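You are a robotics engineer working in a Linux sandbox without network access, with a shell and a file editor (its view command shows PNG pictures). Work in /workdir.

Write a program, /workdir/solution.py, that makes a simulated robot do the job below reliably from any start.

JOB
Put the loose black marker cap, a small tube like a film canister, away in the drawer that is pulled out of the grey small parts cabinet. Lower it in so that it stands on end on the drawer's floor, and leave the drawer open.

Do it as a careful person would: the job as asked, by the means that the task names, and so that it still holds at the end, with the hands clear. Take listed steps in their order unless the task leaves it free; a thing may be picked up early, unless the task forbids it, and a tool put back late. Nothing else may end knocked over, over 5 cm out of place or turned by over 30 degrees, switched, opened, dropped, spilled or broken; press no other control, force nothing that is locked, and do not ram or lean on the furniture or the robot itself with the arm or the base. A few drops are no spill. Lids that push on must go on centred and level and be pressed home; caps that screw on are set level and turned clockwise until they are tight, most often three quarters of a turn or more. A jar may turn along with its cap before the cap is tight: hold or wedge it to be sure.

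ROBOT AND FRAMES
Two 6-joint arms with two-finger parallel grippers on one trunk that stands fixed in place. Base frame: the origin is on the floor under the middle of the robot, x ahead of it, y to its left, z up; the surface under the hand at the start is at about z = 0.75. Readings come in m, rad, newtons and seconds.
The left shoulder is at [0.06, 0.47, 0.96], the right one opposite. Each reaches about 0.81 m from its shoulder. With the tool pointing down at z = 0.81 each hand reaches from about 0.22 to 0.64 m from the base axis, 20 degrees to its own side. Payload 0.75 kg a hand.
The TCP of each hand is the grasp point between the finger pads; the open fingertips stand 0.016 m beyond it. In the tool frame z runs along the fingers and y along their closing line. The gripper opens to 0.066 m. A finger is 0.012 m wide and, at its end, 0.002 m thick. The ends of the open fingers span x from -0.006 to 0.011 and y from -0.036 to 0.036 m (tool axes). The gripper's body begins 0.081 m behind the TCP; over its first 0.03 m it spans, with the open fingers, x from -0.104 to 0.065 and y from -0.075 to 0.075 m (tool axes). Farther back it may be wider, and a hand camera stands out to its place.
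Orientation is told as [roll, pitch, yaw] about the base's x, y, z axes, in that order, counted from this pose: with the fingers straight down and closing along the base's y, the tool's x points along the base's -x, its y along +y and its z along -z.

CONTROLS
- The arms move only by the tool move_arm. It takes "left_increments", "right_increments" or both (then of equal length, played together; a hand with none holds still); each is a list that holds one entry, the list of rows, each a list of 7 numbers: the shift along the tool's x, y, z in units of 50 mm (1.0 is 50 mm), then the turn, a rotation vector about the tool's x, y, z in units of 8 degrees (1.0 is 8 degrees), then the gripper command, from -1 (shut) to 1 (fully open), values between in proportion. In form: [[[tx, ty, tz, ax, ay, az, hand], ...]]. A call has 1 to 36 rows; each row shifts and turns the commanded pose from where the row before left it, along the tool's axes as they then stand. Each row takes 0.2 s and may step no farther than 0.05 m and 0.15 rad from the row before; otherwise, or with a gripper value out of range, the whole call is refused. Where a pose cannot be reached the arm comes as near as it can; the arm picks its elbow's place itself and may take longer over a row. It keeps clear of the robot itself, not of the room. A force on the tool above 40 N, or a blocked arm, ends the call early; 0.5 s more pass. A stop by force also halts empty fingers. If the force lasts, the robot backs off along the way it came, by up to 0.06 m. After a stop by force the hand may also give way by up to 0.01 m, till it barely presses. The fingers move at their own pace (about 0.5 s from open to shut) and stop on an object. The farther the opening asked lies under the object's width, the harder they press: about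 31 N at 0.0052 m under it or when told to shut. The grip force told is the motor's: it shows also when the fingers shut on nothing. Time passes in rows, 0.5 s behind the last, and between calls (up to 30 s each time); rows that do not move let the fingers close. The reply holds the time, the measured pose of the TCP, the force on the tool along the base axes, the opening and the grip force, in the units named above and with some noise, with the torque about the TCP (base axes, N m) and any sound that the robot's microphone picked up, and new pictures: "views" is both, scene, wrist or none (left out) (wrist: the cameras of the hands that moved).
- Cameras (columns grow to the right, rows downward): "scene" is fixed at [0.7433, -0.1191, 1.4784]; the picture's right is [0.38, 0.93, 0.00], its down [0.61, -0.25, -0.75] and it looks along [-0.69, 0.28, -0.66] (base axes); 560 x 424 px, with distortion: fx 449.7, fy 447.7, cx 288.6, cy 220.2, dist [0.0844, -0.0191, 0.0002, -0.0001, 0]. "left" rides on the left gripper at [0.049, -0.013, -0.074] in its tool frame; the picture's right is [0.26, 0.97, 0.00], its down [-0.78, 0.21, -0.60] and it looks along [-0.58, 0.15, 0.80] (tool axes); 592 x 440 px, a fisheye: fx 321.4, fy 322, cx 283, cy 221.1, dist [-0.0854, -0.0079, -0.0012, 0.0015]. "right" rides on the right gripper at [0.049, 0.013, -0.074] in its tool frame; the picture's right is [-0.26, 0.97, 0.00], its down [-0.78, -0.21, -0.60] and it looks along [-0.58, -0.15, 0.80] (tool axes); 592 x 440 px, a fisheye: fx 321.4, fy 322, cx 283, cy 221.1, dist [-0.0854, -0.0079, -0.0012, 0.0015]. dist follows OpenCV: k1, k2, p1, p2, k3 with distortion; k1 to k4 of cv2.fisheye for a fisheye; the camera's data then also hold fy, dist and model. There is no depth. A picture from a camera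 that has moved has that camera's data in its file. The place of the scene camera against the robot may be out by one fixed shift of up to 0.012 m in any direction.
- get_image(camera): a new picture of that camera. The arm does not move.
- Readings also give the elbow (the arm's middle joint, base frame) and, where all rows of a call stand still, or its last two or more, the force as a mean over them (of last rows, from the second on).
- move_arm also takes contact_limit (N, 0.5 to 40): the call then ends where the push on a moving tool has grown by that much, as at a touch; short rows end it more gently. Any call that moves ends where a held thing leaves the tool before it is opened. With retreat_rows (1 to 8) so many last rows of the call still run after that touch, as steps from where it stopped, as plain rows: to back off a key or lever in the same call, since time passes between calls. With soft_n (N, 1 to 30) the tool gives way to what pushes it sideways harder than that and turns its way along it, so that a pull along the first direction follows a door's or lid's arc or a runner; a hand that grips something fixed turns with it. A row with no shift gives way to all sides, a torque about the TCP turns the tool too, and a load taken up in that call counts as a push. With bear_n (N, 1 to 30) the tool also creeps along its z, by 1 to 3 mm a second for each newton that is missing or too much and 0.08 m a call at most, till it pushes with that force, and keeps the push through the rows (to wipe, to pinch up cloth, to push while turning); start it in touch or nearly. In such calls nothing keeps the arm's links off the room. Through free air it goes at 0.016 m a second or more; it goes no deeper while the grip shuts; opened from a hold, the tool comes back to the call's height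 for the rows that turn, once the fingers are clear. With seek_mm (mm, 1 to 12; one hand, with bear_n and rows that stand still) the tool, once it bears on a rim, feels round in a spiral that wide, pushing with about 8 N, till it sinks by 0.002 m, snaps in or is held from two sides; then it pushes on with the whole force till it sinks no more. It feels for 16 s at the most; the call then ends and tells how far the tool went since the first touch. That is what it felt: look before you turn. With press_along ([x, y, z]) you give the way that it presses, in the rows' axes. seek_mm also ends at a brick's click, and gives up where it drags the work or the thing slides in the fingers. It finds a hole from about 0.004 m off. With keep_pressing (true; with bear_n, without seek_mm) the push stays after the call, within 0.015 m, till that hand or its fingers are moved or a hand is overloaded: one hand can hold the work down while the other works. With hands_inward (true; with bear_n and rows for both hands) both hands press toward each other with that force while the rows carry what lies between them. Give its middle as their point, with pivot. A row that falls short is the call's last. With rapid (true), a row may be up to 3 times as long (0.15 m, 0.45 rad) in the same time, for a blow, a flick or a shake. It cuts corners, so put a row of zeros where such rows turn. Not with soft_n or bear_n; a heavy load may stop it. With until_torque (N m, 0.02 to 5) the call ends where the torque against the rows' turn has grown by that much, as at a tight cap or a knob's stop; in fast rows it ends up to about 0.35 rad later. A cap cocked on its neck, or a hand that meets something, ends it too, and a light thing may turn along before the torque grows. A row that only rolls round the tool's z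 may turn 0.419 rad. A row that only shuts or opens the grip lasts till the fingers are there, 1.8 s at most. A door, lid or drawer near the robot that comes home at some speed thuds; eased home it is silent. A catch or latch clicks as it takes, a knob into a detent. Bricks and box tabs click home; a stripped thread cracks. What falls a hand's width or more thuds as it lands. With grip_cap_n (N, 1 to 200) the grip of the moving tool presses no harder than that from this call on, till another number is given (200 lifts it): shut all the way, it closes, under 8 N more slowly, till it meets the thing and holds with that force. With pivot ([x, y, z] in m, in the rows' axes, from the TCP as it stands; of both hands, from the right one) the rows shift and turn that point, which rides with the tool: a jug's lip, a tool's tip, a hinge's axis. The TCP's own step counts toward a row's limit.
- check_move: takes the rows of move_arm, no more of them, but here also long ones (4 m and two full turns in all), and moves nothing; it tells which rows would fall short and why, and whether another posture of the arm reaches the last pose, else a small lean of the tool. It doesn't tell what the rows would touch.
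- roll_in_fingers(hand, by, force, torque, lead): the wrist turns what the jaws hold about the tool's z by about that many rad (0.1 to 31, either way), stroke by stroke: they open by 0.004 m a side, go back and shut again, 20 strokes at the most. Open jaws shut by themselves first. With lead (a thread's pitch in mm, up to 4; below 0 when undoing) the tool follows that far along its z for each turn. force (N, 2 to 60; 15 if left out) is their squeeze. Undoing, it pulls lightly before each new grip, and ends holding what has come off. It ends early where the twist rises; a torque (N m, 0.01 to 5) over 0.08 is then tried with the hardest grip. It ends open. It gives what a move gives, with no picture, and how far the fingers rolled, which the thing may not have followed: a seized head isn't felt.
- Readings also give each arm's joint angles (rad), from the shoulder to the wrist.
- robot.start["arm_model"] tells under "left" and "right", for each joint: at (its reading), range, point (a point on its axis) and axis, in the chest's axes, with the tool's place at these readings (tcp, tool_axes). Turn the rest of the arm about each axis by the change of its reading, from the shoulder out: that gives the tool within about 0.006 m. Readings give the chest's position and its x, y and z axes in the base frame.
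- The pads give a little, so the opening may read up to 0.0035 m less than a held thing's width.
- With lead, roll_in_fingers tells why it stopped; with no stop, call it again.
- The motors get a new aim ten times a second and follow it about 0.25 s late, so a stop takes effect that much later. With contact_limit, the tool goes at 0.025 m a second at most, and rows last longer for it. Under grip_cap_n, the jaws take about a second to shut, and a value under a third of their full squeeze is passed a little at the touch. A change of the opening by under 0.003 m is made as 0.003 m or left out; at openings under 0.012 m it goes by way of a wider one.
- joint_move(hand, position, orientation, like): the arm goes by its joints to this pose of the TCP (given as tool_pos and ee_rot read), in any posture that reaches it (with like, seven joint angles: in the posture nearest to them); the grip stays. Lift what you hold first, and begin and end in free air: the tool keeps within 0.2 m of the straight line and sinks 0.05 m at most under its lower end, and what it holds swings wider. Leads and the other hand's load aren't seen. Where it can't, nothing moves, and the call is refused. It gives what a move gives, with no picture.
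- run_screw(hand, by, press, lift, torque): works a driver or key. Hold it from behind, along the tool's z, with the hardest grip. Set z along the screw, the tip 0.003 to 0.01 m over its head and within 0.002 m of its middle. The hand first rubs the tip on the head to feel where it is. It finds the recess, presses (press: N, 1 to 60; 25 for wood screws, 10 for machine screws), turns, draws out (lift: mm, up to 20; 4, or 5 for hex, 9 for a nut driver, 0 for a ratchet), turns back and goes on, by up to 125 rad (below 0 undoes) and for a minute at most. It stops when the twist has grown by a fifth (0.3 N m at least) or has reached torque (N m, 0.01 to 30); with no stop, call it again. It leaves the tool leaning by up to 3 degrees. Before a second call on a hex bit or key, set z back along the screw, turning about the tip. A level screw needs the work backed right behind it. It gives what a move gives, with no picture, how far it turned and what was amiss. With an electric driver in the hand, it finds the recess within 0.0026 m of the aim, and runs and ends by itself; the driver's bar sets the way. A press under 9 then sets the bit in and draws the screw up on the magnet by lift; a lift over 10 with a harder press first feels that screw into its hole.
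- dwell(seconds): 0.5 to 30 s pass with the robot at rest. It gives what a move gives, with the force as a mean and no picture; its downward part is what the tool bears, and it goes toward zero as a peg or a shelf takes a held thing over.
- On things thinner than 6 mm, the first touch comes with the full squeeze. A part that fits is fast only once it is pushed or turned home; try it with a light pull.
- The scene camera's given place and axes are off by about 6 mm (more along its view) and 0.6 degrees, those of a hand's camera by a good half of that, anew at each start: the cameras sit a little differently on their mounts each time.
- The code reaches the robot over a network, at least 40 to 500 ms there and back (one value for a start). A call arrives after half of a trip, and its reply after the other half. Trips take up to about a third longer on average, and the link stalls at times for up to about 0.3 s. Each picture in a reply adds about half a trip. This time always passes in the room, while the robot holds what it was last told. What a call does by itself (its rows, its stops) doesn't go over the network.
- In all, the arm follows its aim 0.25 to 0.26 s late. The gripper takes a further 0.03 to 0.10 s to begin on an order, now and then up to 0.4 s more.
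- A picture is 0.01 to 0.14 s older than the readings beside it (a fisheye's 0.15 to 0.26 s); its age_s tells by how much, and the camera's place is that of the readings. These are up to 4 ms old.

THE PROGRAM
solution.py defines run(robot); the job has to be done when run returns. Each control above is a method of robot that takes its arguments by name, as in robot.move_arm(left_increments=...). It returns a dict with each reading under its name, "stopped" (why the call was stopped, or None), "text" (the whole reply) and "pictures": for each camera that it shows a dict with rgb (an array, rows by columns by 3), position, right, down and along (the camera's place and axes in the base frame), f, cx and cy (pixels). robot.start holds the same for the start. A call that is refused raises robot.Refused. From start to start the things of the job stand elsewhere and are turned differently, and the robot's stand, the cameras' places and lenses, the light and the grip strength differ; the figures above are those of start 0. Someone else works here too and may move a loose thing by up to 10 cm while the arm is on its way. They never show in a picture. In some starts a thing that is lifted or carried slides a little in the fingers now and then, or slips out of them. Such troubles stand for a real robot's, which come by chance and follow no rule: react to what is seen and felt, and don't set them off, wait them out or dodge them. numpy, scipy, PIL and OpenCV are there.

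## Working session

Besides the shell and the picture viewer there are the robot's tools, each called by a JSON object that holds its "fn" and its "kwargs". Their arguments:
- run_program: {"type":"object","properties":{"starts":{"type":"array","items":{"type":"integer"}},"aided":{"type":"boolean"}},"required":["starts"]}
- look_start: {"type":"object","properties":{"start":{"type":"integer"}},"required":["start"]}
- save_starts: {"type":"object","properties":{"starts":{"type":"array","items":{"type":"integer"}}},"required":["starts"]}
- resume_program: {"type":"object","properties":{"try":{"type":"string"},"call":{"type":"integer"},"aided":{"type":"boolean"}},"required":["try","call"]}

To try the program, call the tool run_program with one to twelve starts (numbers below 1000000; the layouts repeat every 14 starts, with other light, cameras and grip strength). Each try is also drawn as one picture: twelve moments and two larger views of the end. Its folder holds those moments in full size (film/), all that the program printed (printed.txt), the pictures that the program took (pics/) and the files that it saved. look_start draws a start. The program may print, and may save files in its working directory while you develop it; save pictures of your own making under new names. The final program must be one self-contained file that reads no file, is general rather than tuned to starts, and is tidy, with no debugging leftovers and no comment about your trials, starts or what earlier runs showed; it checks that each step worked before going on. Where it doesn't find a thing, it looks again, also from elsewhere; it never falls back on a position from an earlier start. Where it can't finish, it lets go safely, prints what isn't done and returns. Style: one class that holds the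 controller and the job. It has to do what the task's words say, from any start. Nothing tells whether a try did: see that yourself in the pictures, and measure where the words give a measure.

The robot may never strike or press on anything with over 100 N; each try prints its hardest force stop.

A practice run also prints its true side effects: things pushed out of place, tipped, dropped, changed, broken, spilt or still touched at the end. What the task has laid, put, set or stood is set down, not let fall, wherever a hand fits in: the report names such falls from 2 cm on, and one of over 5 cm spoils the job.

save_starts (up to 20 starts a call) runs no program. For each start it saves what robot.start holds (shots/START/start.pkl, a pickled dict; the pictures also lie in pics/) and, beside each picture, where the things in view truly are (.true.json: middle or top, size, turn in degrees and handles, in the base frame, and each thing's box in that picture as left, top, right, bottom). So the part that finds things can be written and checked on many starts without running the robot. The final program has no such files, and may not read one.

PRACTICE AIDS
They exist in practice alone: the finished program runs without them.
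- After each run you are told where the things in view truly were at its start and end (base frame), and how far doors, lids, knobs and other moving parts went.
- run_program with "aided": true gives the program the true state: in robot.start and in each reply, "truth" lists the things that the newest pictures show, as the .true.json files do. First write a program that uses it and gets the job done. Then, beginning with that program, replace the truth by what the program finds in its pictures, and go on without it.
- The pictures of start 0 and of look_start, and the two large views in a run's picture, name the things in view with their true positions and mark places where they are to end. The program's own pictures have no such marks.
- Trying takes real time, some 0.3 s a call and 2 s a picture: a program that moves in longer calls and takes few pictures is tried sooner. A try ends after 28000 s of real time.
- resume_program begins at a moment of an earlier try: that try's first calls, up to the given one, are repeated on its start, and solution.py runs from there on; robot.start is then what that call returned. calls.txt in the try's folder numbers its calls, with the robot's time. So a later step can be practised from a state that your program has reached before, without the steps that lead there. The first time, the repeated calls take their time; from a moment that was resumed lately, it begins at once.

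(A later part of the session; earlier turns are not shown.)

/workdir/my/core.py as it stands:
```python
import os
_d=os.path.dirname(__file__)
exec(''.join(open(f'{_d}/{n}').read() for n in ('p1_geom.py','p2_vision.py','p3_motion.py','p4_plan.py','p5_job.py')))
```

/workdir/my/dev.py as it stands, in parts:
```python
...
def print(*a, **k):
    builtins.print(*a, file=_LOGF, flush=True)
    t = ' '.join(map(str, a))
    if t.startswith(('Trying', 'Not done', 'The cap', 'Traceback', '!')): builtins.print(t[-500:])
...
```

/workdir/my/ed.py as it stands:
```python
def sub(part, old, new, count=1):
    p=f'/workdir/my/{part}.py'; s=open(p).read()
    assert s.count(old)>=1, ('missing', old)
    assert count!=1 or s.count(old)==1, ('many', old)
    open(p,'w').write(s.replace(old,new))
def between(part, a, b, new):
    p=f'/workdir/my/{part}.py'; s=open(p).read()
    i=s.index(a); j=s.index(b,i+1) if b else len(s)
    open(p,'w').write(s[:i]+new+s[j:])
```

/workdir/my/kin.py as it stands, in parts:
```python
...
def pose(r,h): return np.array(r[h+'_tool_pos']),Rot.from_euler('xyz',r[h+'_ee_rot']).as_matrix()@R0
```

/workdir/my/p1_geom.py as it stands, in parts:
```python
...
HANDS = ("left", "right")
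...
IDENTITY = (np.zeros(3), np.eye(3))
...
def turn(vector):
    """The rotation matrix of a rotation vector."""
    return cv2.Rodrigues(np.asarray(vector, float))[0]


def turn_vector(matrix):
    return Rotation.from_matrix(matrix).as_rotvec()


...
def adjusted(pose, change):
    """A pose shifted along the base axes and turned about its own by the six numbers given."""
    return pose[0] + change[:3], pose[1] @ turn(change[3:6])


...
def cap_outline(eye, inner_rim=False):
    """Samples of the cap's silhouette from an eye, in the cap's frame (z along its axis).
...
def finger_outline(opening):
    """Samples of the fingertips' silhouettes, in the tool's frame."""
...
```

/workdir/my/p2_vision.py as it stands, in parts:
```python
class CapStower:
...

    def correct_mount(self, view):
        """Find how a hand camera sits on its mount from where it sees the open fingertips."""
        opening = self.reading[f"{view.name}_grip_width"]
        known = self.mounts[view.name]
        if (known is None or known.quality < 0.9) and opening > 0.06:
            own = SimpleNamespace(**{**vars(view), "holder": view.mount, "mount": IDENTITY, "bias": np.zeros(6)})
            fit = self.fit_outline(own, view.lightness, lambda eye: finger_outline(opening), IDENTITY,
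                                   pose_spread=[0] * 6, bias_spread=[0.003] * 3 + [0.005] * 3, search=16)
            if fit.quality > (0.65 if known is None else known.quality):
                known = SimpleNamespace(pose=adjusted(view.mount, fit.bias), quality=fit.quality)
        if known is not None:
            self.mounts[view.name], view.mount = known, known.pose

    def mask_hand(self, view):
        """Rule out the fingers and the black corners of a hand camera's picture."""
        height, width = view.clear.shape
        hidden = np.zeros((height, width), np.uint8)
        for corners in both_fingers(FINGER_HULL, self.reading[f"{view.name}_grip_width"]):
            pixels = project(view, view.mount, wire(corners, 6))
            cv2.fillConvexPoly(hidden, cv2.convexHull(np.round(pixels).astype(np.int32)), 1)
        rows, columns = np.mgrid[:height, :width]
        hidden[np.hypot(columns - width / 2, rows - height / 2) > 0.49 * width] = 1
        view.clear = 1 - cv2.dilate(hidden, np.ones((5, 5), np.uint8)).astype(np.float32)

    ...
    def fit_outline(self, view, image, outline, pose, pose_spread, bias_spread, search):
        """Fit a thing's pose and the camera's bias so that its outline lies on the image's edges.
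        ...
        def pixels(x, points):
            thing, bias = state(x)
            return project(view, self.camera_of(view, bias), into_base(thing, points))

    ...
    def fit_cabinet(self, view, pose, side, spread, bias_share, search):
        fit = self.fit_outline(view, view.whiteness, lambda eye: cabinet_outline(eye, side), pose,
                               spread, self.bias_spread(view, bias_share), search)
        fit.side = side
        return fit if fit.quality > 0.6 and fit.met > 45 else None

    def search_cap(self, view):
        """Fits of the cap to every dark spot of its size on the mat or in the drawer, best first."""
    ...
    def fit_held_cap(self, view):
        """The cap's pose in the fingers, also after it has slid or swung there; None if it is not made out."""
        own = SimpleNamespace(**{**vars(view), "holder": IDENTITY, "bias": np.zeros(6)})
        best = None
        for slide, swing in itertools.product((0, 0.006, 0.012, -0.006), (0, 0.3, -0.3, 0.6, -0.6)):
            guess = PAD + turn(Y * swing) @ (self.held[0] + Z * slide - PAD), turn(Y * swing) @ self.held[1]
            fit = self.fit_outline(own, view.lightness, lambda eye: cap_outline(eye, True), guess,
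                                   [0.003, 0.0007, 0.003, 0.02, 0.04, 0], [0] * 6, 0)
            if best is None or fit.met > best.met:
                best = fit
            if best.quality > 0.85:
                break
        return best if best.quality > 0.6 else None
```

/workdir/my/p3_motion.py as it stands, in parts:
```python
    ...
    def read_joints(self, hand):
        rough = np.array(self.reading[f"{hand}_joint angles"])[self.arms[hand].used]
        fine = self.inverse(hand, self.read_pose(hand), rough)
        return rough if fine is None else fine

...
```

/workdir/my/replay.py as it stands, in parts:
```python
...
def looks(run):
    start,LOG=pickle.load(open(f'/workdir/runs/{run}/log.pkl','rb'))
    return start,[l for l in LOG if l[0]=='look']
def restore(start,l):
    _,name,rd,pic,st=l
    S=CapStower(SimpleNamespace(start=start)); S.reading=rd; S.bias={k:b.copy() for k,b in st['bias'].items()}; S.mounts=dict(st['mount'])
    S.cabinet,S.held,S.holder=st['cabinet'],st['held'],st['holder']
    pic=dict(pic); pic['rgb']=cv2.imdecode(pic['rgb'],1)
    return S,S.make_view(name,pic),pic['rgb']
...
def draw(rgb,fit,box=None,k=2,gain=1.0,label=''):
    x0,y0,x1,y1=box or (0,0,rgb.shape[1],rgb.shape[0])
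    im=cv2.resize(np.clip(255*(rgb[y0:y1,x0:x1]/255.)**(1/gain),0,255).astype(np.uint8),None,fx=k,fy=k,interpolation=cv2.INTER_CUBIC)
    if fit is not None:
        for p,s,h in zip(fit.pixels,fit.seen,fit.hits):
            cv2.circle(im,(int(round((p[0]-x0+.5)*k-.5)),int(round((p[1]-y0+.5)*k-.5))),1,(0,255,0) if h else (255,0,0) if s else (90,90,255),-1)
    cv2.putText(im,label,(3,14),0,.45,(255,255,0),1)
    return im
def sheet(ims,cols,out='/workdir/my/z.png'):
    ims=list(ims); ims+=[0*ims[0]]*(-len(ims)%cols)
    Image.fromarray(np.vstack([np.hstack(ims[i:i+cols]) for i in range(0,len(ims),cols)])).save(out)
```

{"fn": "run_program", "kwargs": {"starts": [17,18,19,20,21,22,23,24]}}

```text
start 17: the program ran to its end; ended at 109 s after 52 calls; force stops 0; side effects: none; picture: runs/008_start17/film.png
truly, at the start (base frame, m): marker cap middle [0.42, -0.202, 0.773], turned 90.0 degrees; upper right parts drawer middle [0.421, 0.034, 0.865], slid to 0.13 (shut 0.0, open 0.14); white thermo-hygrometer middle [0.6, 0.173, 0.96], turned 132.0 degrees; upper left parts drawer middle [0.551, 0.182, 0.865], slid to 0.0 (shut 0.0, open 0.14); grey small parts cabinet middle [0.56, 0.108, 0.837], turned 90.0 degrees; lower right parts drawer middle [0.551, 0.034, 0.78], slid to 0.0 (shut 0.0, open 0.14); dark red crate middle [0.57, -0.53, 0.86], turned 90.0 degrees; lower left parts drawer middle [0.551, 0.182, 0.78], slid to 0.0 (shut 0.0, open 0.14)
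truly, at the end (base frame, m): marker cap middle [0.41, 0.031, 0.868], turned 127.0 degrees; upper right parts drawer middle [0.427, 0.034, 0.865], slid to 0.1243 (shut 0.0, open 0.14); blue crate middle [0.47, 0.468, 0.852], turned 90.0 degrees; dark red crate middle [0.57, -0.53, 0.86], turned 90.0 degrees; white thermo-hygrometer middle [0.6, 0.173, 0.96], turned 132.0 degrees; upper left parts drawer middle [0.551, 0.182, 0.865], slid to 0.0 (shut 0.0, open 0.14)
truly, parts that move: upper right parts drawer slides from 0 (shut) to 140 (open) mm: 130 at the start, 124.2 to 130 on the way, 124.3 at the end; upper left parts drawer slides from 0 (shut) to 140 (open) mm: 0 at the start, 0 to 0 on the way, 0 at the end; lower right parts drawer slides from 0 (shut) to 140 (open) mm: 0 at the start, 0 to 0 on the way, 0 at the end; lower left parts drawer slides from 0 (shut) to 140 (open) mm: 0 at the start, 0 to 0 on the way, 0 at the end
The cap stands in the open drawer.

start 18: the program ran to its end; ended at 174 s after 93 calls; force stops 1, the hardest at 40 N; side effects: none; picture: runs/008_start18/film.png
truly, at the start (base frame, m): marker cap middle [0.553, -0.06, 0.773], turned 90.0 degrees; upper right parts drawer middle [0.554, 0.176, 0.865], slid to 0.13 (shut 0.0, open 0.14); dark red crate middle [0.52, -0.48, 0.86], turned 90.0 degrees
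truly, at the end (base frame, m): marker cap middle [0.528, 0.175, 0.868], turned 160.0 degrees; upper right parts drawer middle [0.557, 0.176, 0.865], slid to 0.1271 (shut 0.0, open 0.14); dark red crate middle [0.523, -0.481, 0.86], turned 89.0 degrees
truly, parts that move: upper right parts drawer slides from 0 (shut) to 140 (open) mm: 130 at the start, 127.1 to 130 on the way, 127.1 at the end; upper left parts drawer slides from 0 (shut) to 140 (open) mm: 0 at the start, 0 to 0 on the way, 0 at the end; lower left parts drawer slides from 0 (shut) to 140 (open) mm: 0 at the start, 0 to 0 on the way, 0 at the end; lower right parts drawer slides from 0 (shut) to 140 (open) mm: 0 at the start, 0 to 0 on the way, 0 at the end
Trying again: the right arm was stopped: stopped in row 8 (right hand): the force on the tool passed its limit at 40 N (the readings are from after the stop); the commanded pose is now the measured one
The cap stands in the open drawer.

start 19: the program ran to its end; ended at 92 s after 52 calls; force stops 0; side effects: none; picture: runs/008_start19/film.png
truly, at the start (base frame, m): marker cap middle [0.37, -0.233, 0.773], turned 90.0 degrees; upper right parts drawer middle [0.371, 0.003, 0.865], slid to 0.13 (shut 0.0, open 0.14); blue crate middle [0.42, 0.437, 0.852], turned 90.0 degrees; white thermo-hygrometer middle [0.55, 0.142, 0.96], turned 132.0 degrees; small open cardboard box middle [0.453, 0.784, 0.867], turned 90.0 degrees; dark red crate middle [0.52, -0.58, 0.86], turned 90.0 degrees; upper left parts drawer middle [0.501, 0.151, 0.865], slid to 0.0 (shut 0.0, open 0.14)
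truly, at the end (base frame, m): marker cap middle [0.349, -0.012, 0.868], turned 152.0 degrees; upper right parts drawer middle [0.375, 0.003, 0.865], slid to 0.1261 (shut 0.0, open 0.14); blue crate middle [0.42, 0.437, 0.852], turned 90.0 degrees; dark red crate middle [0.52, -0.58, 0.86], turned 90.0 degrees; white thermo-hygrometer middle [0.55, 0.142, 0.96], turned 132.0 degrees; upper left parts drawer middle [0.501, 0.151, 0.865], slid to 0.0 (shut 0.0, open 0.14)
truly, parts that move: upper right parts drawer slides from 0 (shut) to 140 (open) mm: 130 at the start, 126.1 to 130 on the way, 126.1 at the end; upper left parts drawer slides from 0 (shut) to 140 (open) mm: 0 at the start, 0 to 0 on the way, 0 at the end; lower right parts drawer slides from 0 (shut) to 140 (open) mm: 0 at the start, 0 to 0 on the way, 0 at the end; lower left parts drawer slides from 0 (shut) to 140 (open) mm: 0 at the start, 0 to 0 on the way, 0 at the end
The cap stands in the open drawer.

start 20: the program ran to its end; ended at 95 s after 49 calls; force stops 0; side effects: none; picture: runs/008_start20/film.png
truly, at the start (base frame, m): marker cap middle [0.341, -0.16, 0.773], turned 90.0 degrees; upper right parts drawer middle [0.342, 0.076, 0.865], slid to 0.13 (shut 0.0, open 0.14); white thermo-hygrometer middle [0.521, 0.215, 0.96], turned 132.0 degrees; upper left parts drawer middle [0.472, 0.224, 0.865], slid to 0.0 (shut 0.0, open 0.14); grey small parts cabinet middle [0.481, 0.15, 0.837], turned 90.0 degrees; lower right parts drawer middle [0.472, 0.076, 0.78], slid to 0.0 (shut 0.0, open 0.14); lower left parts drawer middle [0.472, 0.224, 0.78], slid to 0.0 (shut 0.0, open 0.14)
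truly, at the end (base frame, m): marker cap middle [0.307, 0.075, 0.868], turned 107.0 degrees; upper right parts drawer middle [0.344, 0.076, 0.865], slid to 0.1283 (shut 0.0, open 0.14); blue crate middle [0.391, 0.51, 0.852], turned 90.0 degrees; white thermo-hygrometer middle [0.521, 0.215, 0.96], turned 132.0 degrees; upper left parts drawer middle [0.472, 0.224, 0.865], slid to 0.0 (shut 0.0, open 0.14); dark red crate middle [0.57, -0.58, 0.86], turned 90.0 degrees; lower left parts drawer middle [0.472, 0.224, 0.78], slid to 0.0 (shut 0.0, open 0.14); grey small parts cabinet middle [0.481, 0.15, 0.837], turned 90.0 degrees
truly, parts that move: upper right parts drawer slides from 0 (shut) to 140 (open) mm: 130 at the start, 128.3 to 130 on the way, 128.3 at the end; upper left parts drawer slides from 0 (shut) to 140 (open) mm: 0 at the start, 0 to 0 on the way, 0 at the end; lower right parts drawer slides from 0 (shut) to 140 (open) mm: 0 at the start, 0 to 0 on the way, 0 at the end; lower left parts drawer slides from 0 (shut) to 140 (open) mm: 0 at the start, 0 to 0 on the way, 0 at the end
The cap stands in the open drawer.

start 21: the program ran to its end; ended at 186 s after 80 calls; force stops 0; side effects: none; picture: runs/008_start21/film.png
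truly, at the start (base frame, m): marker cap middle [0.417, -0.11, 0.773], turned 90.0 degrees; upper right parts drawer middle [0.418, 0.126, 0.865], slid to 0.13 (shut 0.0, open 0.14); white thermo-hygrometer middle [0.597, 0.265, 0.96], turned 132.0 degrees; upper left parts drawer middle [0.548, 0.274, 0.865], slid to 0.0 (shut 0.0, open 0.14); grey small parts cabinet middle [0.557, 0.2, 0.837], turned 90.0 degrees
truly, at the end (base frame, m): marker cap middle [0.392, 0.126, 0.868], turned -128.0 degrees; upper right parts drawer middle [0.421, 0.126, 0.865], slid to 0.1273 (shut 0.0, open 0.14); blue crate middle [0.467, 0.56, 0.852], turned 90.0 degrees; white thermo-hygrometer middle [0.597, 0.265, 0.96], turned 132.0 degrees; dark red crate middle [0.52, -0.53, 0.86], turned 90.0 degrees; upper left parts drawer middle [0.548, 0.274, 0.865], slid to 0.0 (shut 0.0, open 0.14); lower left parts drawer middle [0.548, 0.274, 0.78], slid to 0.0 (shut 0.0, open 0.14); grey small parts cabinet middle [0.557, 0.2, 0.837], turned 90.0 degrees
truly, parts that move: upper right parts drawer slides from 0 (shut) to 140 (open) mm: 130 at the start, 127.3 to 130 on the way, 127.3 at the end; upper left parts drawer slides from 0 (shut) to 140 (open) mm: 0 at the start, 0 to 0 on the way, 0 at the end; lower left parts drawer slides from 0 (shut) to 140 (open) mm: 0 at the start, 0 to 0 on the way, 0 at the end; lower right parts drawer slides from 0 (shut) to 140 (open) mm: 0 at the start, 0 to 0 on the way, 0 at the end
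The cap stands in the open drawer.

start 22: the program ran to its end; ended at 201 s after 83 calls; force stops 0; side effects: none; picture: runs/008_start22/film.png
truly, at the start (base frame, m): marker cap middle [0.37, -0.122, 0.773], turned 90.0 degrees; upper right parts drawer middle [0.371, 0.114, 0.865], slid to 0.13 (shut 0.0, open 0.14); white thermo-hygrometer middle [0.55, 0.253, 0.96], turned 132.0 degrees; upper left parts drawer middle [0.501, 0.262, 0.865], slid to 0.0 (shut 0.0, open 0.14); grey small parts cabinet middle [0.51, 0.188, 0.837], turned 90.0 degrees; lower right parts drawer middle [0.501, 0.114, 0.78], slid to 0.0 (shut 0.0, open 0.14); lower left parts drawer middle [0.501, 0.262, 0.78], slid to 0.0 (shut 0.0, open 0.14)
truly, at the end (base frame, m): marker cap middle [0.349, 0.104, 0.868], turned 161.0 degrees; upper right parts drawer middle [0.374, 0.114, 0.865], slid to 0.1273 (shut 0.0, open 0.14); blue crate middle [0.42, 0.548, 0.852], turned 90.0 degrees; white thermo-hygrometer middle [0.55, 0.253, 0.96], turned 132.0 degrees; upper left parts drawer middle [0.501, 0.262, 0.865], slid to 0.0 (shut 0.0, open 0.14); dark red crate middle [0.52, -0.58, 0.86], turned 90.0 degrees; lower left parts drawer middle [0.501, 0.262, 0.78], slid to 0.0 (shut 0.0, open 0.14); grey small parts cabinet middle [0.51, 0.188, 0.837], turned 90.0 degrees
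truly, parts that move: upper right parts drawer slides from 0 (shut) to 140 (open) mm: 130 at the start, 127.2 to 130 on the way, 127.3 at the end; upper left parts drawer slides from 0 (shut) to 140 (open) mm: 0 at the start, 0 to 0 on the way, 0 at the end; lower right parts drawer slides from 0 (shut) to 140 (open) mm: 0 at the start, 0 to 0 on the way, 0 at the end; lower left parts drawer slides from 0 (shut) to 140 (open) mm: 0 at the start, 0 to 0 on the way, 0 at the end
The cap stands in the open drawer.

start 23: the program ran to its end; ended at 177 s after 82 calls; force stops 0; side effects: none; picture: runs/008_start23/film.png
truly, at the start (base frame, m): marker cap middle [0.455, -0.11, 0.773], turned 90.0 degrees; upper right parts drawer middle [0.456, 0.126, 0.865], slid to 0.13 (shut 0.0, open 0.14); white thermo-hygrometer middle [0.635, 0.265, 0.96], turned 132.0 degrees; upper left parts drawer middle [0.586, 0.274, 0.865], slid to 0.0 (shut 0.0, open 0.14); grey small parts cabinet middle [0.595, 0.2, 0.837], turned 90.0 degrees
truly, at the end (base frame, m): marker cap middle [0.432, 0.126, 0.868], turned 175.0 degrees; upper right parts drawer middle [0.46, 0.126, 0.865], slid to 0.1263 (shut 0.0, open 0.14); dark red crate middle [0.52, -0.53, 0.86], turned 90.0 degrees; blue crate middle [0.505, 0.56, 0.852], turned 90.0 degrees; white thermo-hygrometer middle [0.635, 0.265, 0.96], turned 132.0 degrees; upper left parts drawer middle [0.586, 0.274, 0.865], slid to 0.0 (shut 0.0, open 0.14)
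truly, parts that move: upper right parts drawer slides from 0 (shut) to 140 (open) mm: 130 at the start, 126.2 to 130 on the way, 126.3 at the end; upper left parts drawer slides from 0 (shut) to 140 (open) mm: 0 at the start, 0 to 0 on the way, 0 at the end; lower left parts drawer slides from 0 (shut) to 140 (open) mm: 0 at the start, 0 to 0 on the way, 0 at the end; lower right parts drawer slides from 0 (shut) to 140 (open) mm: 0 at the start, 0 to 0 on the way, 0 at the end
The cap stands in the open drawer.

start 24: the program ran to its end; ended at 107 s after 57 calls; force stops 0; side effects: none; picture: runs/008_start24/film.png
truly, at the start (base frame, m): marker cap middle [0.37, -0.002, 0.773], turned 90.0 degrees; upper right parts drawer middle [0.371, 0.234, 0.865], slid to 0.13 (shut 0.0, open 0.14); white thermo-hygrometer middle [0.55, 0.373, 0.96], turned 132.0 degrees; dark red crate middle [0.52, -0.58, 0.86], turned 90.0 degrees; upper left parts drawer middle [0.501, 0.382, 0.865], slid to 0.0 (shut 0.0, open 0.14); grey small parts cabinet middle [0.51, 0.308, 0.837], turned 90.0 degrees; lower right parts drawer middle [0.501, 0.234, 0.78], slid to 0.0 (shut 0.0, open 0.14)
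truly, at the end (base frame, m): marker cap middle [0.332, 0.234, 0.868], turned 167.0 degrees; upper right parts drawer middle [0.375, 0.234, 0.865], slid to 0.1266 (shut 0.0, open 0.14); white thermo-hygrometer middle [0.55, 0.373, 0.96], turned 132.0 degrees; upper left parts drawer middle [0.501, 0.382, 0.865], slid to 0.0 (shut 0.0, open 0.14); grey small parts cabinet middle [0.51, 0.308, 0.837], turned 90.0 degrees; dark red crate middle [0.52, -0.58, 0.86], turned 90.0 degrees; lower left parts drawer middle [0.501, 0.382, 0.78], slid to 0.0 (shut 0.0, open 0.14); blue crate middle [0.42, 0.668, 0.852], turned 90.0 degrees; lower right parts drawer middle [0.501, 0.234, 0.78], slid to 0.0 (shut 0.0, open 0.14)
truly, parts that move: upper right parts drawer slides from 0 (shut) to 140 (open) mm: 130 at the start, 126.6 to 130 on the way, 126.6 at the end; upper left parts drawer slides from 0 (shut) to 140 (open) mm: 0 at the start, 0 to 0 on the way, 0 at the end; lower right parts drawer slides from 0 (shut) to 140 (open) mm: 0 at the start, 0 to 0 on the way, 0 at the end; lower left parts drawer slides from 0 (shut) to 140 (open) mm: 0 at the start, 0 to 0 on the way, 0 at the end
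The cap stands in the open drawer.
```

```bash
cd /workdir && grep -n -B22 -A6 Trying runs/008_start18/log.txt | sed -E 's/ \([0-9.]+s\)$//' | cut -c1-170; ls runs/008_start18/film; grep -B9 -A2 -m1 touch_down runs/007_start15/log.txt | cut -c1-150
```

```text
2-0   look: #1 left w0.066
3-0   look: #2 right w0.066
4-0   search_cabinet: scene q0.84 n142 s4.4 at[647.5 169.5 750.0] rot[0.0 0.0 -0.1] dz-7.0 tw[-1.8 -0.6 0.4]
5-0   search_cabinet: left q0.90 n205 s1.1 at[590.5 178.8 750.0] rot[0.0 0.0 1.7] dz1.0 tw[-1.0 1.3 -0.0]
6-0   search_cabinet: right None
7-0 > survey_drawer left
8-8     move right at[297.4 -399.7 1113.3] err[-2.6 -0.1 3.3] q[0.3 -0.4 1.8 0.0 1.7 0.3] F[2.9, 1.3, 3.9] w0.066
9-12     move left at[465.6 202.1 1080.9] err[0.6 -0.7 0.9] q[0.6 0.3 1.1 0.0 1.5 -0.0] F[-0.9, -0.3, -0.3] w0.066
10-14     move left at[465.6 202.4 1059.7] err[0.6 -0.4 -2.1] q[0.6 0.3 1.2 0.0 1.5 -0.0] F[-5.7, 3.9, -6.8] w0.066
11-14   look: #3 left w0.066
12-14   track_cabinet: True q0.99 n180 s0.8 at[593.0 176.1 750.0] rot[0.0 0.0 1.7] dz-0.1 tw[0.4 1.5 -0.3]
13-14 > find_cap
14-14   look: #4 scene
15-14   look: #5 left w0.066
16-14   look: #6 right w0.066
17-14   search_cap: scene S q1.00 n60 s0.9 at[553.2 -48.3 773.0] rot[0.0 0.0 0.0] dz0.6 tw[-0.0 0.0 -0.0] others 
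18-14   search_cap: left L q1.00 n24 s0.7 at[435.5 -368.2 759.0] rot[-64.0 72.5 64.0] dz-0.3 tw[0.1 1.7 -0.2] others S0.88 L0.84 L0.84
19-14   search_cap: right none
20-14   plan_grasp: right e2.71 direct False toolz[-8.4 -66.4 -74.3] x[-9.3 -73.7 66.9]
21-14 > inspect_cap right
22-20     move left at[465.6 203.0 1078.9] err[0.0 0.6 -1.1] q[0.6 0.3 1.1 0.0 1.5 -0.0] F[-11.2, 6.9, -10.2] w0.066
23-24     move left at[296.9 401.5 1114.0] err[-3.1 2.1 4.0] q[0.3 -0.4 1.8 -0.0 1.7 0.3] F[-4.2, 0.1, -2.9] w0.066
24:Trying again: the right arm was stopped: stopped in row 8 (right hand): the force on the tool passed its limit at 40 N (the readings are from after the stop); the comm
25-26 > back_off
26-26 > find_cap
27-26   look: #7 scene
28-26   look: #8 left w0.066
29-26   look: #9 right w0.066
30-26   search_cap: scene S q1.00 n60 s0.9 at[553.4 -49.2 773.0] rot[0.0 0.0 0.0] dz0.8 tw[-0.0 -0.0 0.0] others 
00_0s.png
01_14s.png
02_20s.png
03_34s.png
04_45s.png
05_63s.png
06_80s.png
07_99s.png
08_116s.png
09_140s.png
10_156s.png
11_174s.png
63   look: #14 right w0.0167 TRUE [0.303, -0.003, 0.788] tilt 2 (0.1s)
63   fit_held_cap: q0.91 n51 s0.8 c[2.8 -1.7 15.9] axis[-16.1 0.2 -55.0] world[300.9 0.3 785.7] [-0.1 -0.0 57.3] (0.0s)
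65     press right at[298.3 0.1 799.2] err[-0.3 0.6 1.5] q[1.1 0.6 1.6 -0.0 0.6 0.0] F[-2.6, -8.6, -0.4] w0.0167
67     press right at[299.0 0.8 797.6] err[0.7 0.7 2.4] q[1.1 0.6 1.6 -0.0 0.6 0.0] F[3.0, 4.0, 0.5] w0.0167
69     press right at[298.8 1.2 797.3] err[-0.2 0.4 3.7] q[1.1 0.6 1.6 -0.0 0.6 0.0] F[-2.4, -4.4, 0.2] w0.0167
70     press right at[299.6 2.3 796.2] err[0.8 1.1 2.9] q[1.1 0.6 1.6 -0.0 0.6 0.0] F[-2.2, -4.1, -0.5] w0.0167
72     press right at[299.9 3.3 794.2] err[0.3 1.0 2.0] q[1.1 0.6 1.6 -0.0 0.6 0.0] F[-1.4, -2.0, -1.4] w0.0167
74     press right at[300.6 4.4 793.8] err[0.7 1.1 3.6] q[1.1 0.6 1.6 -0.0 0.6 0.0] F[5.1, 9.5, 0.9] w0.0167
76     press right at[301.1 5.3 793.3] err[0.5 0.9 3.5] q[1.1 0.6 1.6 -0.0 0.6 0.0] F[2.2, 2.7, 0.0] w0.0167
76   touch_down: ended 4.3 mm over expected TRUE [0.306, 0.004, 0.779] tilt 4 (0.0s)
77   set_fingers: right 0.038 -> 0.0386 0.1N at[301.5 5.3 793.5] TRUE [0.308, 0.005, 0.773] tilt 0 (0.0s)
80     move right at[301.3 5.1 840.6] err[-0.2 -0.2 -2.9] q[1.1 0.6 1.6 -0.0 0.7 0.0] F[4.6, 10.1, -1.7] w0.0386
```

```bash
cd /workdir
cat > my/t_x.py <<'E'
from replay import *
start,L=looks('008_start18'); S,v,rgb=restore(start,L[5]); f=S.search_cap(v)[0]; c=f.pixels.mean(0).astype(int)
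x0,y0=max(0,min(c[0]-70,592-140)),max(0,min(c[1]-70,300))
a=draw(rgb,f,(x0,y0,x0+140,y0+140),2.5,1.5,'18#5')
start,L=looks('007_start12'); ims=[a]
for i,l in enumerate(L):
    if l[4]['holder']=='left'==l[1]:
        S,v,rgb=restore(start,l); own=SimpleNamespace(**{**vars(v),'holder':IDENTITY,'bias':np.zeros(6)})
        f=S.fit_outline(own,v.lightness,lambda e:cap_outline(e,True),S.held,[.003,.0007,.003,.02,.04,0],[0]*6,0)
        ims.append(draw(rgb,f,(200,110,375,285),2,1.5,f'12#{i} q{f.quality:.2f}'))
sheet(ims[:3],3)
E
python3 my/t_x.py
```

```text
(no output)
```

View /workdir/my/z.png

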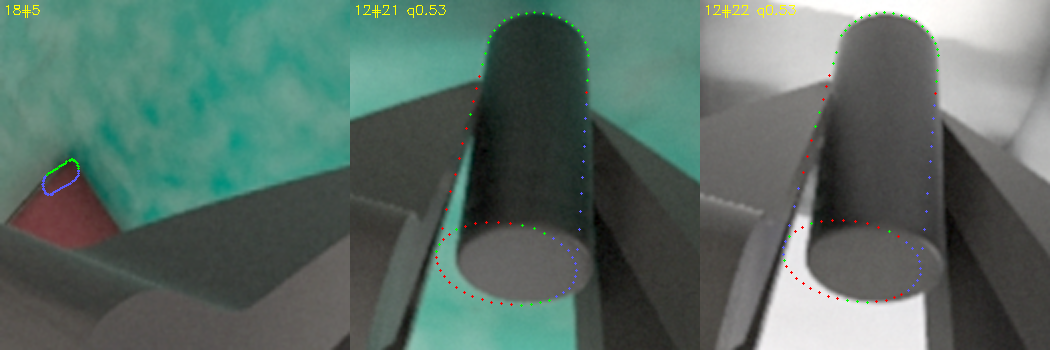

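```bash
cd /workdir && cat > my/t_x.py <<'E'
from replay import *
import glob,os
ims=[]
for run in sorted(os.path.basename(p) for p in glob.glob('runs/00[78]*')):
    start,L=looks(run); o=run+' '
    for hand in HANDS:
        o+=hand+': '; fs=[]
        for i,l in enumerate(L):
            if l[1]!=hand or l[2][hand+'_grip_width']<.06: continue
            S,v,rgb=restore(start,l); op=l[2][hand+'_grip_width']
            own = SimpleNamespace(**{**vars(v), "holder": v.mount, "mount": IDENTITY, "bias": np.zeros(6),"clear":np.ones_like(v.clear)})
            f=S.fit_outline(own, v.lightness, lambda eye: finger_outline(op), IDENTITY,[0]*6,[0.003]*3+[0.005]*3,16)
            fs.append(f)
            if run=='007_start12' and hand=='left' and len(ims)<4:
                f0=S.fit_outline(own, v.lightness, lambda eye: finger_outline(op), IDENTITY,[0]*6,[1e-6]*6,0)
                ims.append(draw(rgb,f0,(60,110,520,330),1.1,1.5,f'#{i} now q{f0.quality:.2f} refit q{f.quality:.2f} {f.bias[:3]*1e3}'))
        good=[f.bias[:3]*1e3 for f in fs if f.quality>.85]
        o+=f"q{l[4]['mount'][hand].quality:.2f} n{len(good)}/{len(fs)} med{np.median(good,0) if good else ''} sd{np.std(good,0) if good else ''}  "
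    print(o)
sheet(ims,2)
E
python3 my/t_x.py
```

```text
007_start10 left: q1.00 n5/9 med[-0.  -0.  -0.1] sd[0.  0.1 0.1]  right: q0.78 n1/2 med[-0.5  1.3  0.6] sd[0. 0. 0.]  
007_start11 left: q0.99 n9/9 med[ 0.  -0.1 -0.3] sd[0.  0.1 0.1]  right: q0.99 n7/8 med[ 0.1 -0.1 -0.1] sd[0.  0.1 0. ]  
007_start12 left: q0.89 n8/9 med[-0.   0.4 -0.1] sd[0.  0.1 0.2]  right: q0.94 n7/8 med[-0.1 -0.2 -0.2] sd[0.  0.1 0.1]  
007_start13 left: q0.93 n8/9 med[-0.2 -0.2 -0. ] sd[0.1 0.1 0.1]  right: q0.99 n6/8 med[-0.1  0.  -0.1] sd[0.  0.1 0. ]  
007_start15 left: q0.99 n10/11 med[ 0.1  0.1 -0.2] sd[0.  0.1 0.1]  right: q0.71 n8/8 med[-1.6  1.   5.4] sd[0.1 0.1 0.4]  
007_start16 left: q0.97 n9/9 med[ 0.  -0.1 -0. ] sd[0.  0.1 0. ]  right: q0.97 n1/2 med[ 0. -0.  0.] sd[0. 0. 0.]  
007_start8 left: q0.97 n8/9 med[-0.1 -0.  -0. ] sd[0.  0.1 0.1]  right: q0.99 n7/8 med[ 0.  -0.1 -0. ] sd[0. 0. 0.]  
007_start9 left: q0.93 n8/10 med[-0.1 -0.1  0.1] sd[0.1 0.  0. ]  right: q1.00 n7/8 med[-0. -0.  0.] sd[0. 0. 0.]  
008_start17 left: q0.94 n3/3 med[-0.1  0.  -0. ] sd[0.1 0.1 0.1]  right: q0.93 n7/9 med[ 0.  -0.   0.1] sd[0. 0. 0.]  
008_start18 left: q1.00 n10/10 med[-0.1  0.1 -0.2] sd[0.  0.  0.1]  right: q0.90 n9/11 med[-0.1 -0.1 -0.2] sd[0.1 0.1 0.1]  
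008_start19 left: q0.97 n3/3 med[-0.1 -0.  -0.1] sd[0.  0.1 0.1]  right: q0.90 n7/8 med[-0.1 -0.   0. ] sd[0.1 0.  0.1]  
008_start20 left: q0.97 n3/3 med[-0.2  0.  -0.1] sd[0.  0.1 0. ]  right: q0.94 n6/8 med[0.  0.1 0.1] sd[0.  0.1 0.1]  
008_start21 left: q0.96 n8/9 med[-0.  -0.2  0.2] sd[0.  0.1 0.1]  right: q0.96 n7/8 med[-0.1  0.2  0. ] sd[0.  0.1 0. ]  
008_start22 left: q0.99 n9/9 med[0.1 0.  0. ] sd[0.  0.1 0. ]  right: q0.97 n7/8 med[-0.  0. -0.] sd[0.  0.1 0. ]  
008_start23 left: q0.92 n9/9 med[-0.1 -0.2 -0. ] sd[0.  0.1 0.1]  right: q1.00 n8/8 med[-0.  -0.2 -0.1] sd[0.  0.1 0.1]  
008_start24 left: q0.94 n11/11 med[-0.2 -0.   0.1] sd[0.  0.1 0.1]  right: q0.82 n1/2 med[-0.7  0.6  2.1] sd[0. 0. 0.]  
```

View /workdir/my/z.png

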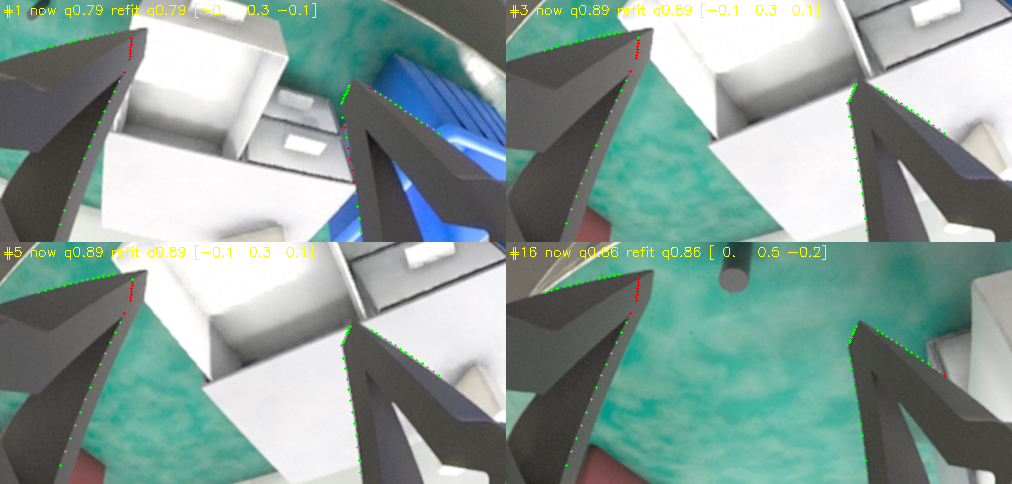

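```bash
cd /workdir && python3 - <<'E'
import sys; sys.path.insert(0,'/workdir/my')
from ed import *
between('p2_vision','    def correct_mount','    def mask_hand','''    def correct_mount(self, view):
        """Find how a hand camera sits on its mount from where it sees the open fingertips."""
        opening = self.reading[f"{view.name}_grip_width"]
        best = self.mounts[view.name]
        if (best is None or best.quality < 0.95) and opening > 0.06:
            outline = finger_outline(opening)
            for shift in itertools.product((0, -0.004, 0.004), repeat=3):
                own = self.from_tool(view, np.array([*shift, 0, 0, 0]))
                fit = self.fit_outline(own, view.lightness, lambda eye: outline, IDENTITY,
                                       pose_spread=[0] * 6, bias_spread=[0.003] * 3 + [0.005] * 3, search=0)
                if fit.quality > (0.65 if best is None else best.quality):
                    best = SimpleNamespace(pose=adjusted(view.mount, fit.bias), quality=fit.quality)
        if best is not None:
            self.mounts[view.name], view.mount = best, best.pose

    @staticmethod
    def from_tool(view, bias):
        """A hand camera's view with the tool's frame in place of the base's."""
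        return SimpleNamespace(**{**vars(view), "holder": view.mount, "mount": IDENTITY, "bias": bias})

''')
sub('p2_vision','''own = SimpleNamespace(**{**vars(view), "holder": IDENTITY, "bias": np.zeros(6)})''','own = self.from_tool(view, np.zeros(6))')
E
cat > my/t_x.py <<'E'
from replay import *
import glob,os
for run in sorted(os.path.basename(p) for p in glob.glob('runs/00[78]*')):
    start,L=looks(run); o=run[4:]+' '
    for hand in HANDS:
        res=[]
        for i,l in enumerate(L):
            if l[1]!=hand or l[2][hand+'_grip_width']<.06 or len(res)==4: continue
            l[4]['mount']={h:None for h in HANDS}
            t=time.time(); S,v,rgb=restore(start,l); m=S.mounts[hand]; t=time.time()-t
            res.append((m.quality,m.pose[0]*1e3) if m else (0,np.zeros(3)))
        b=max(res,key=lambda r:r[0])[1]
        o+=f'| {b} '+' '.join(f'q{q:.2f}/{np.linalg.norm(p-b):.1f}' for q,p in res)
    print(o,f'{t:.1f}s')
E
python3 my/t_x.py
cat > my/t_tw.py <<'E'
from replay import *
import glob,os
E0=[];E1=[]
for run in sorted(os.path.basename(p) for p in glob.glob('runs/00[78]*')):
    start,L=looks(run); rows=[]
    for i,l in enumerate(L):
        if l[1]=='scene' or l[4]['cabinet'] is None: continue
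        l[4]['mount']=L[-1][4]['mount']
        S,v,rgb=restore(start,l); c=L[-1][4]['cabinet']; v.bias=L[-1][4]['bias'][l[1]].copy()
        if np.linalg.norm(v.holder[0]-c.pose[0])>.36: continue
        f=S.fit_cabinet(v,c.pose,c.side,[.01,.01,0,0,0,.02],1.0,36)
        if f is None or f.quality<.8: continue
        roll=S.read_joints(l[1])[5]; tw=np.degrees(f.bias[3:]); tw[2]-=-np.degrees(turn_vector(f.pose[1])[2])
        rows.append((l[1],i,roll,tw,turn(Z*roll)@tw,f.met))
    if run[-2:] in ('t8','12','13','17','19','20','21'):
      for r in rows: print(run[4:],r[0],r[1],f'roll{r[2]:5.2f}',r[3],r[4],r[5])
    for hand in HANDS:
        R=[r for r in rows if r[0]==hand]
        for a,b in itertools.combinations(R,2):
            if abs(a[2]-b[2])>.5: E0.append(np.linalg.norm((a[3]-b[3])[:2])); E1.append(np.linalg.norm((a[4]-b[4])[:2]))
print(len(E0),'tool',np.percentile(E0,[50,90]),'wrist',np.percentile(E1,[50,90]))
E
python3 my/t_tw.py
```

```text
start10 | [ 44.5 -11.8 -67.8] q0.93/0.2 q0.99/0.0 q0.99/0.1 q0.97/0.1| [ 53.2   6.9 -72.8] q0.86/0.0 q0.85/0.1 0.4s
start11 | [ 47.1  -9.7 -70. ] q0.99/0.4 q1.00/0.0 q1.00/0.1 q0.99/0.1| [ 51.9  15.  -74.8] q0.99/0.1 q0.85/0.2 q1.00/0.0 q1.00/0.1 0.4s
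start12 | [ 51.  -14.8 -79.8] q0.97/0.3 q0.99/0.0 q0.99/0.1 q0.99/0.4| [ 47.5  13.2 -70.9] q0.96/0.4 q0.89/0.1 q1.00/0.0 q1.00/0.2 0.5s
start13 | [ 48.5 -12.6 -72.5] q0.93/0.4 q0.94/0.0 q0.94/0.1 q0.78/0.3| [ 51.8  11.5 -72.9] q0.85/0.2 q0.79/0.2 q0.99/0.1 q1.00/0.0 0.4s
start15 | [ 52.1 -12.8 -75.4] q0.99/0.2 q1.00/0.0 q1.00/0.1 q1.00/0.1| [ 40.6  16.4 -69.9] q0.99/0.0 q0.92/0.1 q0.99/0.1 q1.00/0.0 0.4s
start16 | [ 47.3 -14.7 -72.1] q0.97/0.1 q0.99/0.1 q0.99/0.0 q1.00/0.0| [ 46.7  10.8 -70.7] q0.97/0.0 q0.82/0.2 0.4s
start8 | [ 50.  -11.8 -73.9] q0.83/0.1 q0.97/0.2 q0.97/0.2 q0.99/0.0| [ 47.8  15.  -77.1] q0.99/0.1 q0.71/0.2 q0.99/0.1 q1.00/0.0 0.4s
start9 | [ 51.6 -15.6 -74.5] q0.93/0.2 q1.00/0.0 q1.00/0.1 q1.00/0.1| [ 48.3  15.7 -69.1] q0.86/0.2 q0.83/0.2 q1.00/0.0 q1.00/0.1 0.4s
start17 | [ 45.8 -14.9 -75.9] q0.94/0.0 q0.93/0.3 q0.94/0.3| [ 46.9  12.8 -68.2] q0.71/0.9 q0.76/0.3 q0.93/0.1 q1.00/0.0 0.5s
start18 | [ 50.  -16.5 -73.9] q1.00/0.0 q0.96/0.1 q0.97/0.1 q0.93/0.3| [ 50.4  14.6 -75.9] q0.92/0.4 q0.76/0.3 q0.85/0.2 q0.96/0.0 0.4s
start19 | [ 48.8 -13.2 -77.7] q0.97/0.0 q0.92/0.2 q0.93/0.2| [ 45.6  12.9 -69. ] q0.90/0.1 q0.72/0.2 q1.00/0.0 q0.99/0.2 0.4s
start20 | [ 53.2 -13.  -72.3] q0.97/0.0 q0.93/0.0 q0.90/0.2| [ 45.4   9.7 -73.3] q0.83/0.2 q0.72/0.4 q0.94/0.3 q1.00/0.0 0.4s
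start21 | [ 48.4 -12.8 -72.1] q0.96/0.1 q0.99/0.0 q0.99/0.0 q0.97/0.1| [ 46.8  10.9 -71.3] q0.96/0.2 q0.81/0.3 q0.97/0.0 q1.00/0.0 0.4s
start22 | [ 45.5 -13.3 -71.1] q0.89/0.2 q0.99/0.0 q0.99/0.1 q0.94/0.3| [ 47.7  16.4 -74.9] q0.97/0.0 q0.74/0.2 q0.96/0.1 q1.00/0.0 0.4s
start23 | [ 50.4 -14.2 -75.3] q0.93/0.1 q1.00/0.0 q1.00/0.0 q1.00/0.2| [ 49.1  13.4 -75.4] q0.88/0.3 q0.89/0.2 q1.00/0.0 q1.00/0.1 0.5s
start24 | [ 51.8 -13.7 -74.3] q0.94/0.3 q1.00/0.0 q1.00/0.0 q0.99/0.1| [ 42.5  13.  -68.3] q0.96/0.0 q0.82/0.1 0.4s
start12 left 3 roll-0.02 [-4.3  0.1 -3.5] [-4.3  0.2 -3.5] 171
start12 left 5 roll-0.02 [-4.2  0.1 -3.5] [-4.2  0.2 -3.5] 173
start12 left 22 roll 0.79 [-1.6 -2.8 -3.5] [ 0.9 -3.1 -3.5] 69
start12 left 23 roll 0.81 [-1.5 -2.6 -3. ] [ 0.9 -2.9 -3. ] 52
start12 left 25 roll 0.01 [-5.1  0.  -4. ] [-5.1 -0.1 -4. ] 173
start13 left 3 roll-0.00 [ 0.5  0.3 -1.1] [ 0.5  0.3 -1.1] 178
start13 left 5 roll-0.00 [ 0.4  0.3 -1.2] [ 0.4  0.3 -1.2] 178
start13 right 15 roll-0.03 [ 1.8 -0.3 -0.5] [ 1.8 -0.3 -0.5] 55
start13 left 25 roll 0.00 [ 0.6  0.6 -1.1] [ 0.6  0.6 -1.1] 151
start8 left 3 roll-0.01 [-0.3  0.4  0.4] [-0.3  0.4  0.4] 180
start8 left 5 roll-0.01 [-0.3  0.4  0.4] [-0.3  0.4  0.4] 180
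start8 right 15 roll 0.01 [ 0.2 -2.  -1.2] [ 0.2 -2.  -1.2] 100
start8 left 22 roll-0.74 [0.1 0.6 0.5] [0.4 0.4 0.5] 61
start8 left 25 roll 0.00 [-0.1  0.8  0.5] [-0.1  0.8  0.5] 141
start17 left 3 roll-0.00 [-2.3 -1.6  1.7] [-2.3 -1.6  1.7] 158
start17 left 5 roll-0.00 [-2.2 -1.7  1.7] [-2.2 -1.7  1.7] 157
start17 right 7 roll 0.00 [-2.3  1.  -2.8] [-2.3  1.  -2.8] 144
start17 right 14 roll-0.34 [-3.   0.  -2.6] [-2.8  1.  -2.6] 67
start17 right 15 roll-0.35 [-2.9 -0.  -2.2] [-2.8  1.  -2.2] 54
start19 left 3 roll-0.00 [ 2.4  0.1 -4.8] [ 2.4  0.1 -4.8] 161
start19 left 5 roll-0.00 [ 2.3  0.1 -4.8] [ 2.3  0.1 -4.8] 161
start20 left 3 roll-0.01 [-0.8 -0.   3.3] [-0.8 -0.   3.3] 185
start20 left 5 roll-0.01 [-0.8  0.   3.3] [-0.8  0.   3.3] 185
start20 right 13 roll-0.49 [ 1.5  0.7 -1. ] [ 1.7 -0.1 -1. ] 46
start20 right 14 roll-0.03 [ 1.9 -0.6 -0.9] [ 1.9 -0.7 -0.9] 105
start20 right 17 roll 0.03 [ 2.  -0.6 -1.2] [ 2.  -0.5 -1.2] 111
start21 left 3 roll-0.01 [ 0.3 -0.6 -3.1] [ 0.3 -0.6 -3.1] 187
start21 left 5 roll-0.01 [ 0.3 -0.5 -3.1] [ 0.3 -0.5 -3.1] 185
start21 right 15 roll 0.01 [-1.  -3.9  1.8] [-1.  -3.9  1.8] 91
start21 left 22 roll 0.68 [ 0.6 -0.  -3.2] [ 0.5  0.3 -3.2] 57
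start21 left 25 roll-0.00 [ 0.3 -0.5 -3. ] [ 0.3 -0.5 -3. ] 152
52 tool [1.2 3.8] wrist [1.5 5.9]
```

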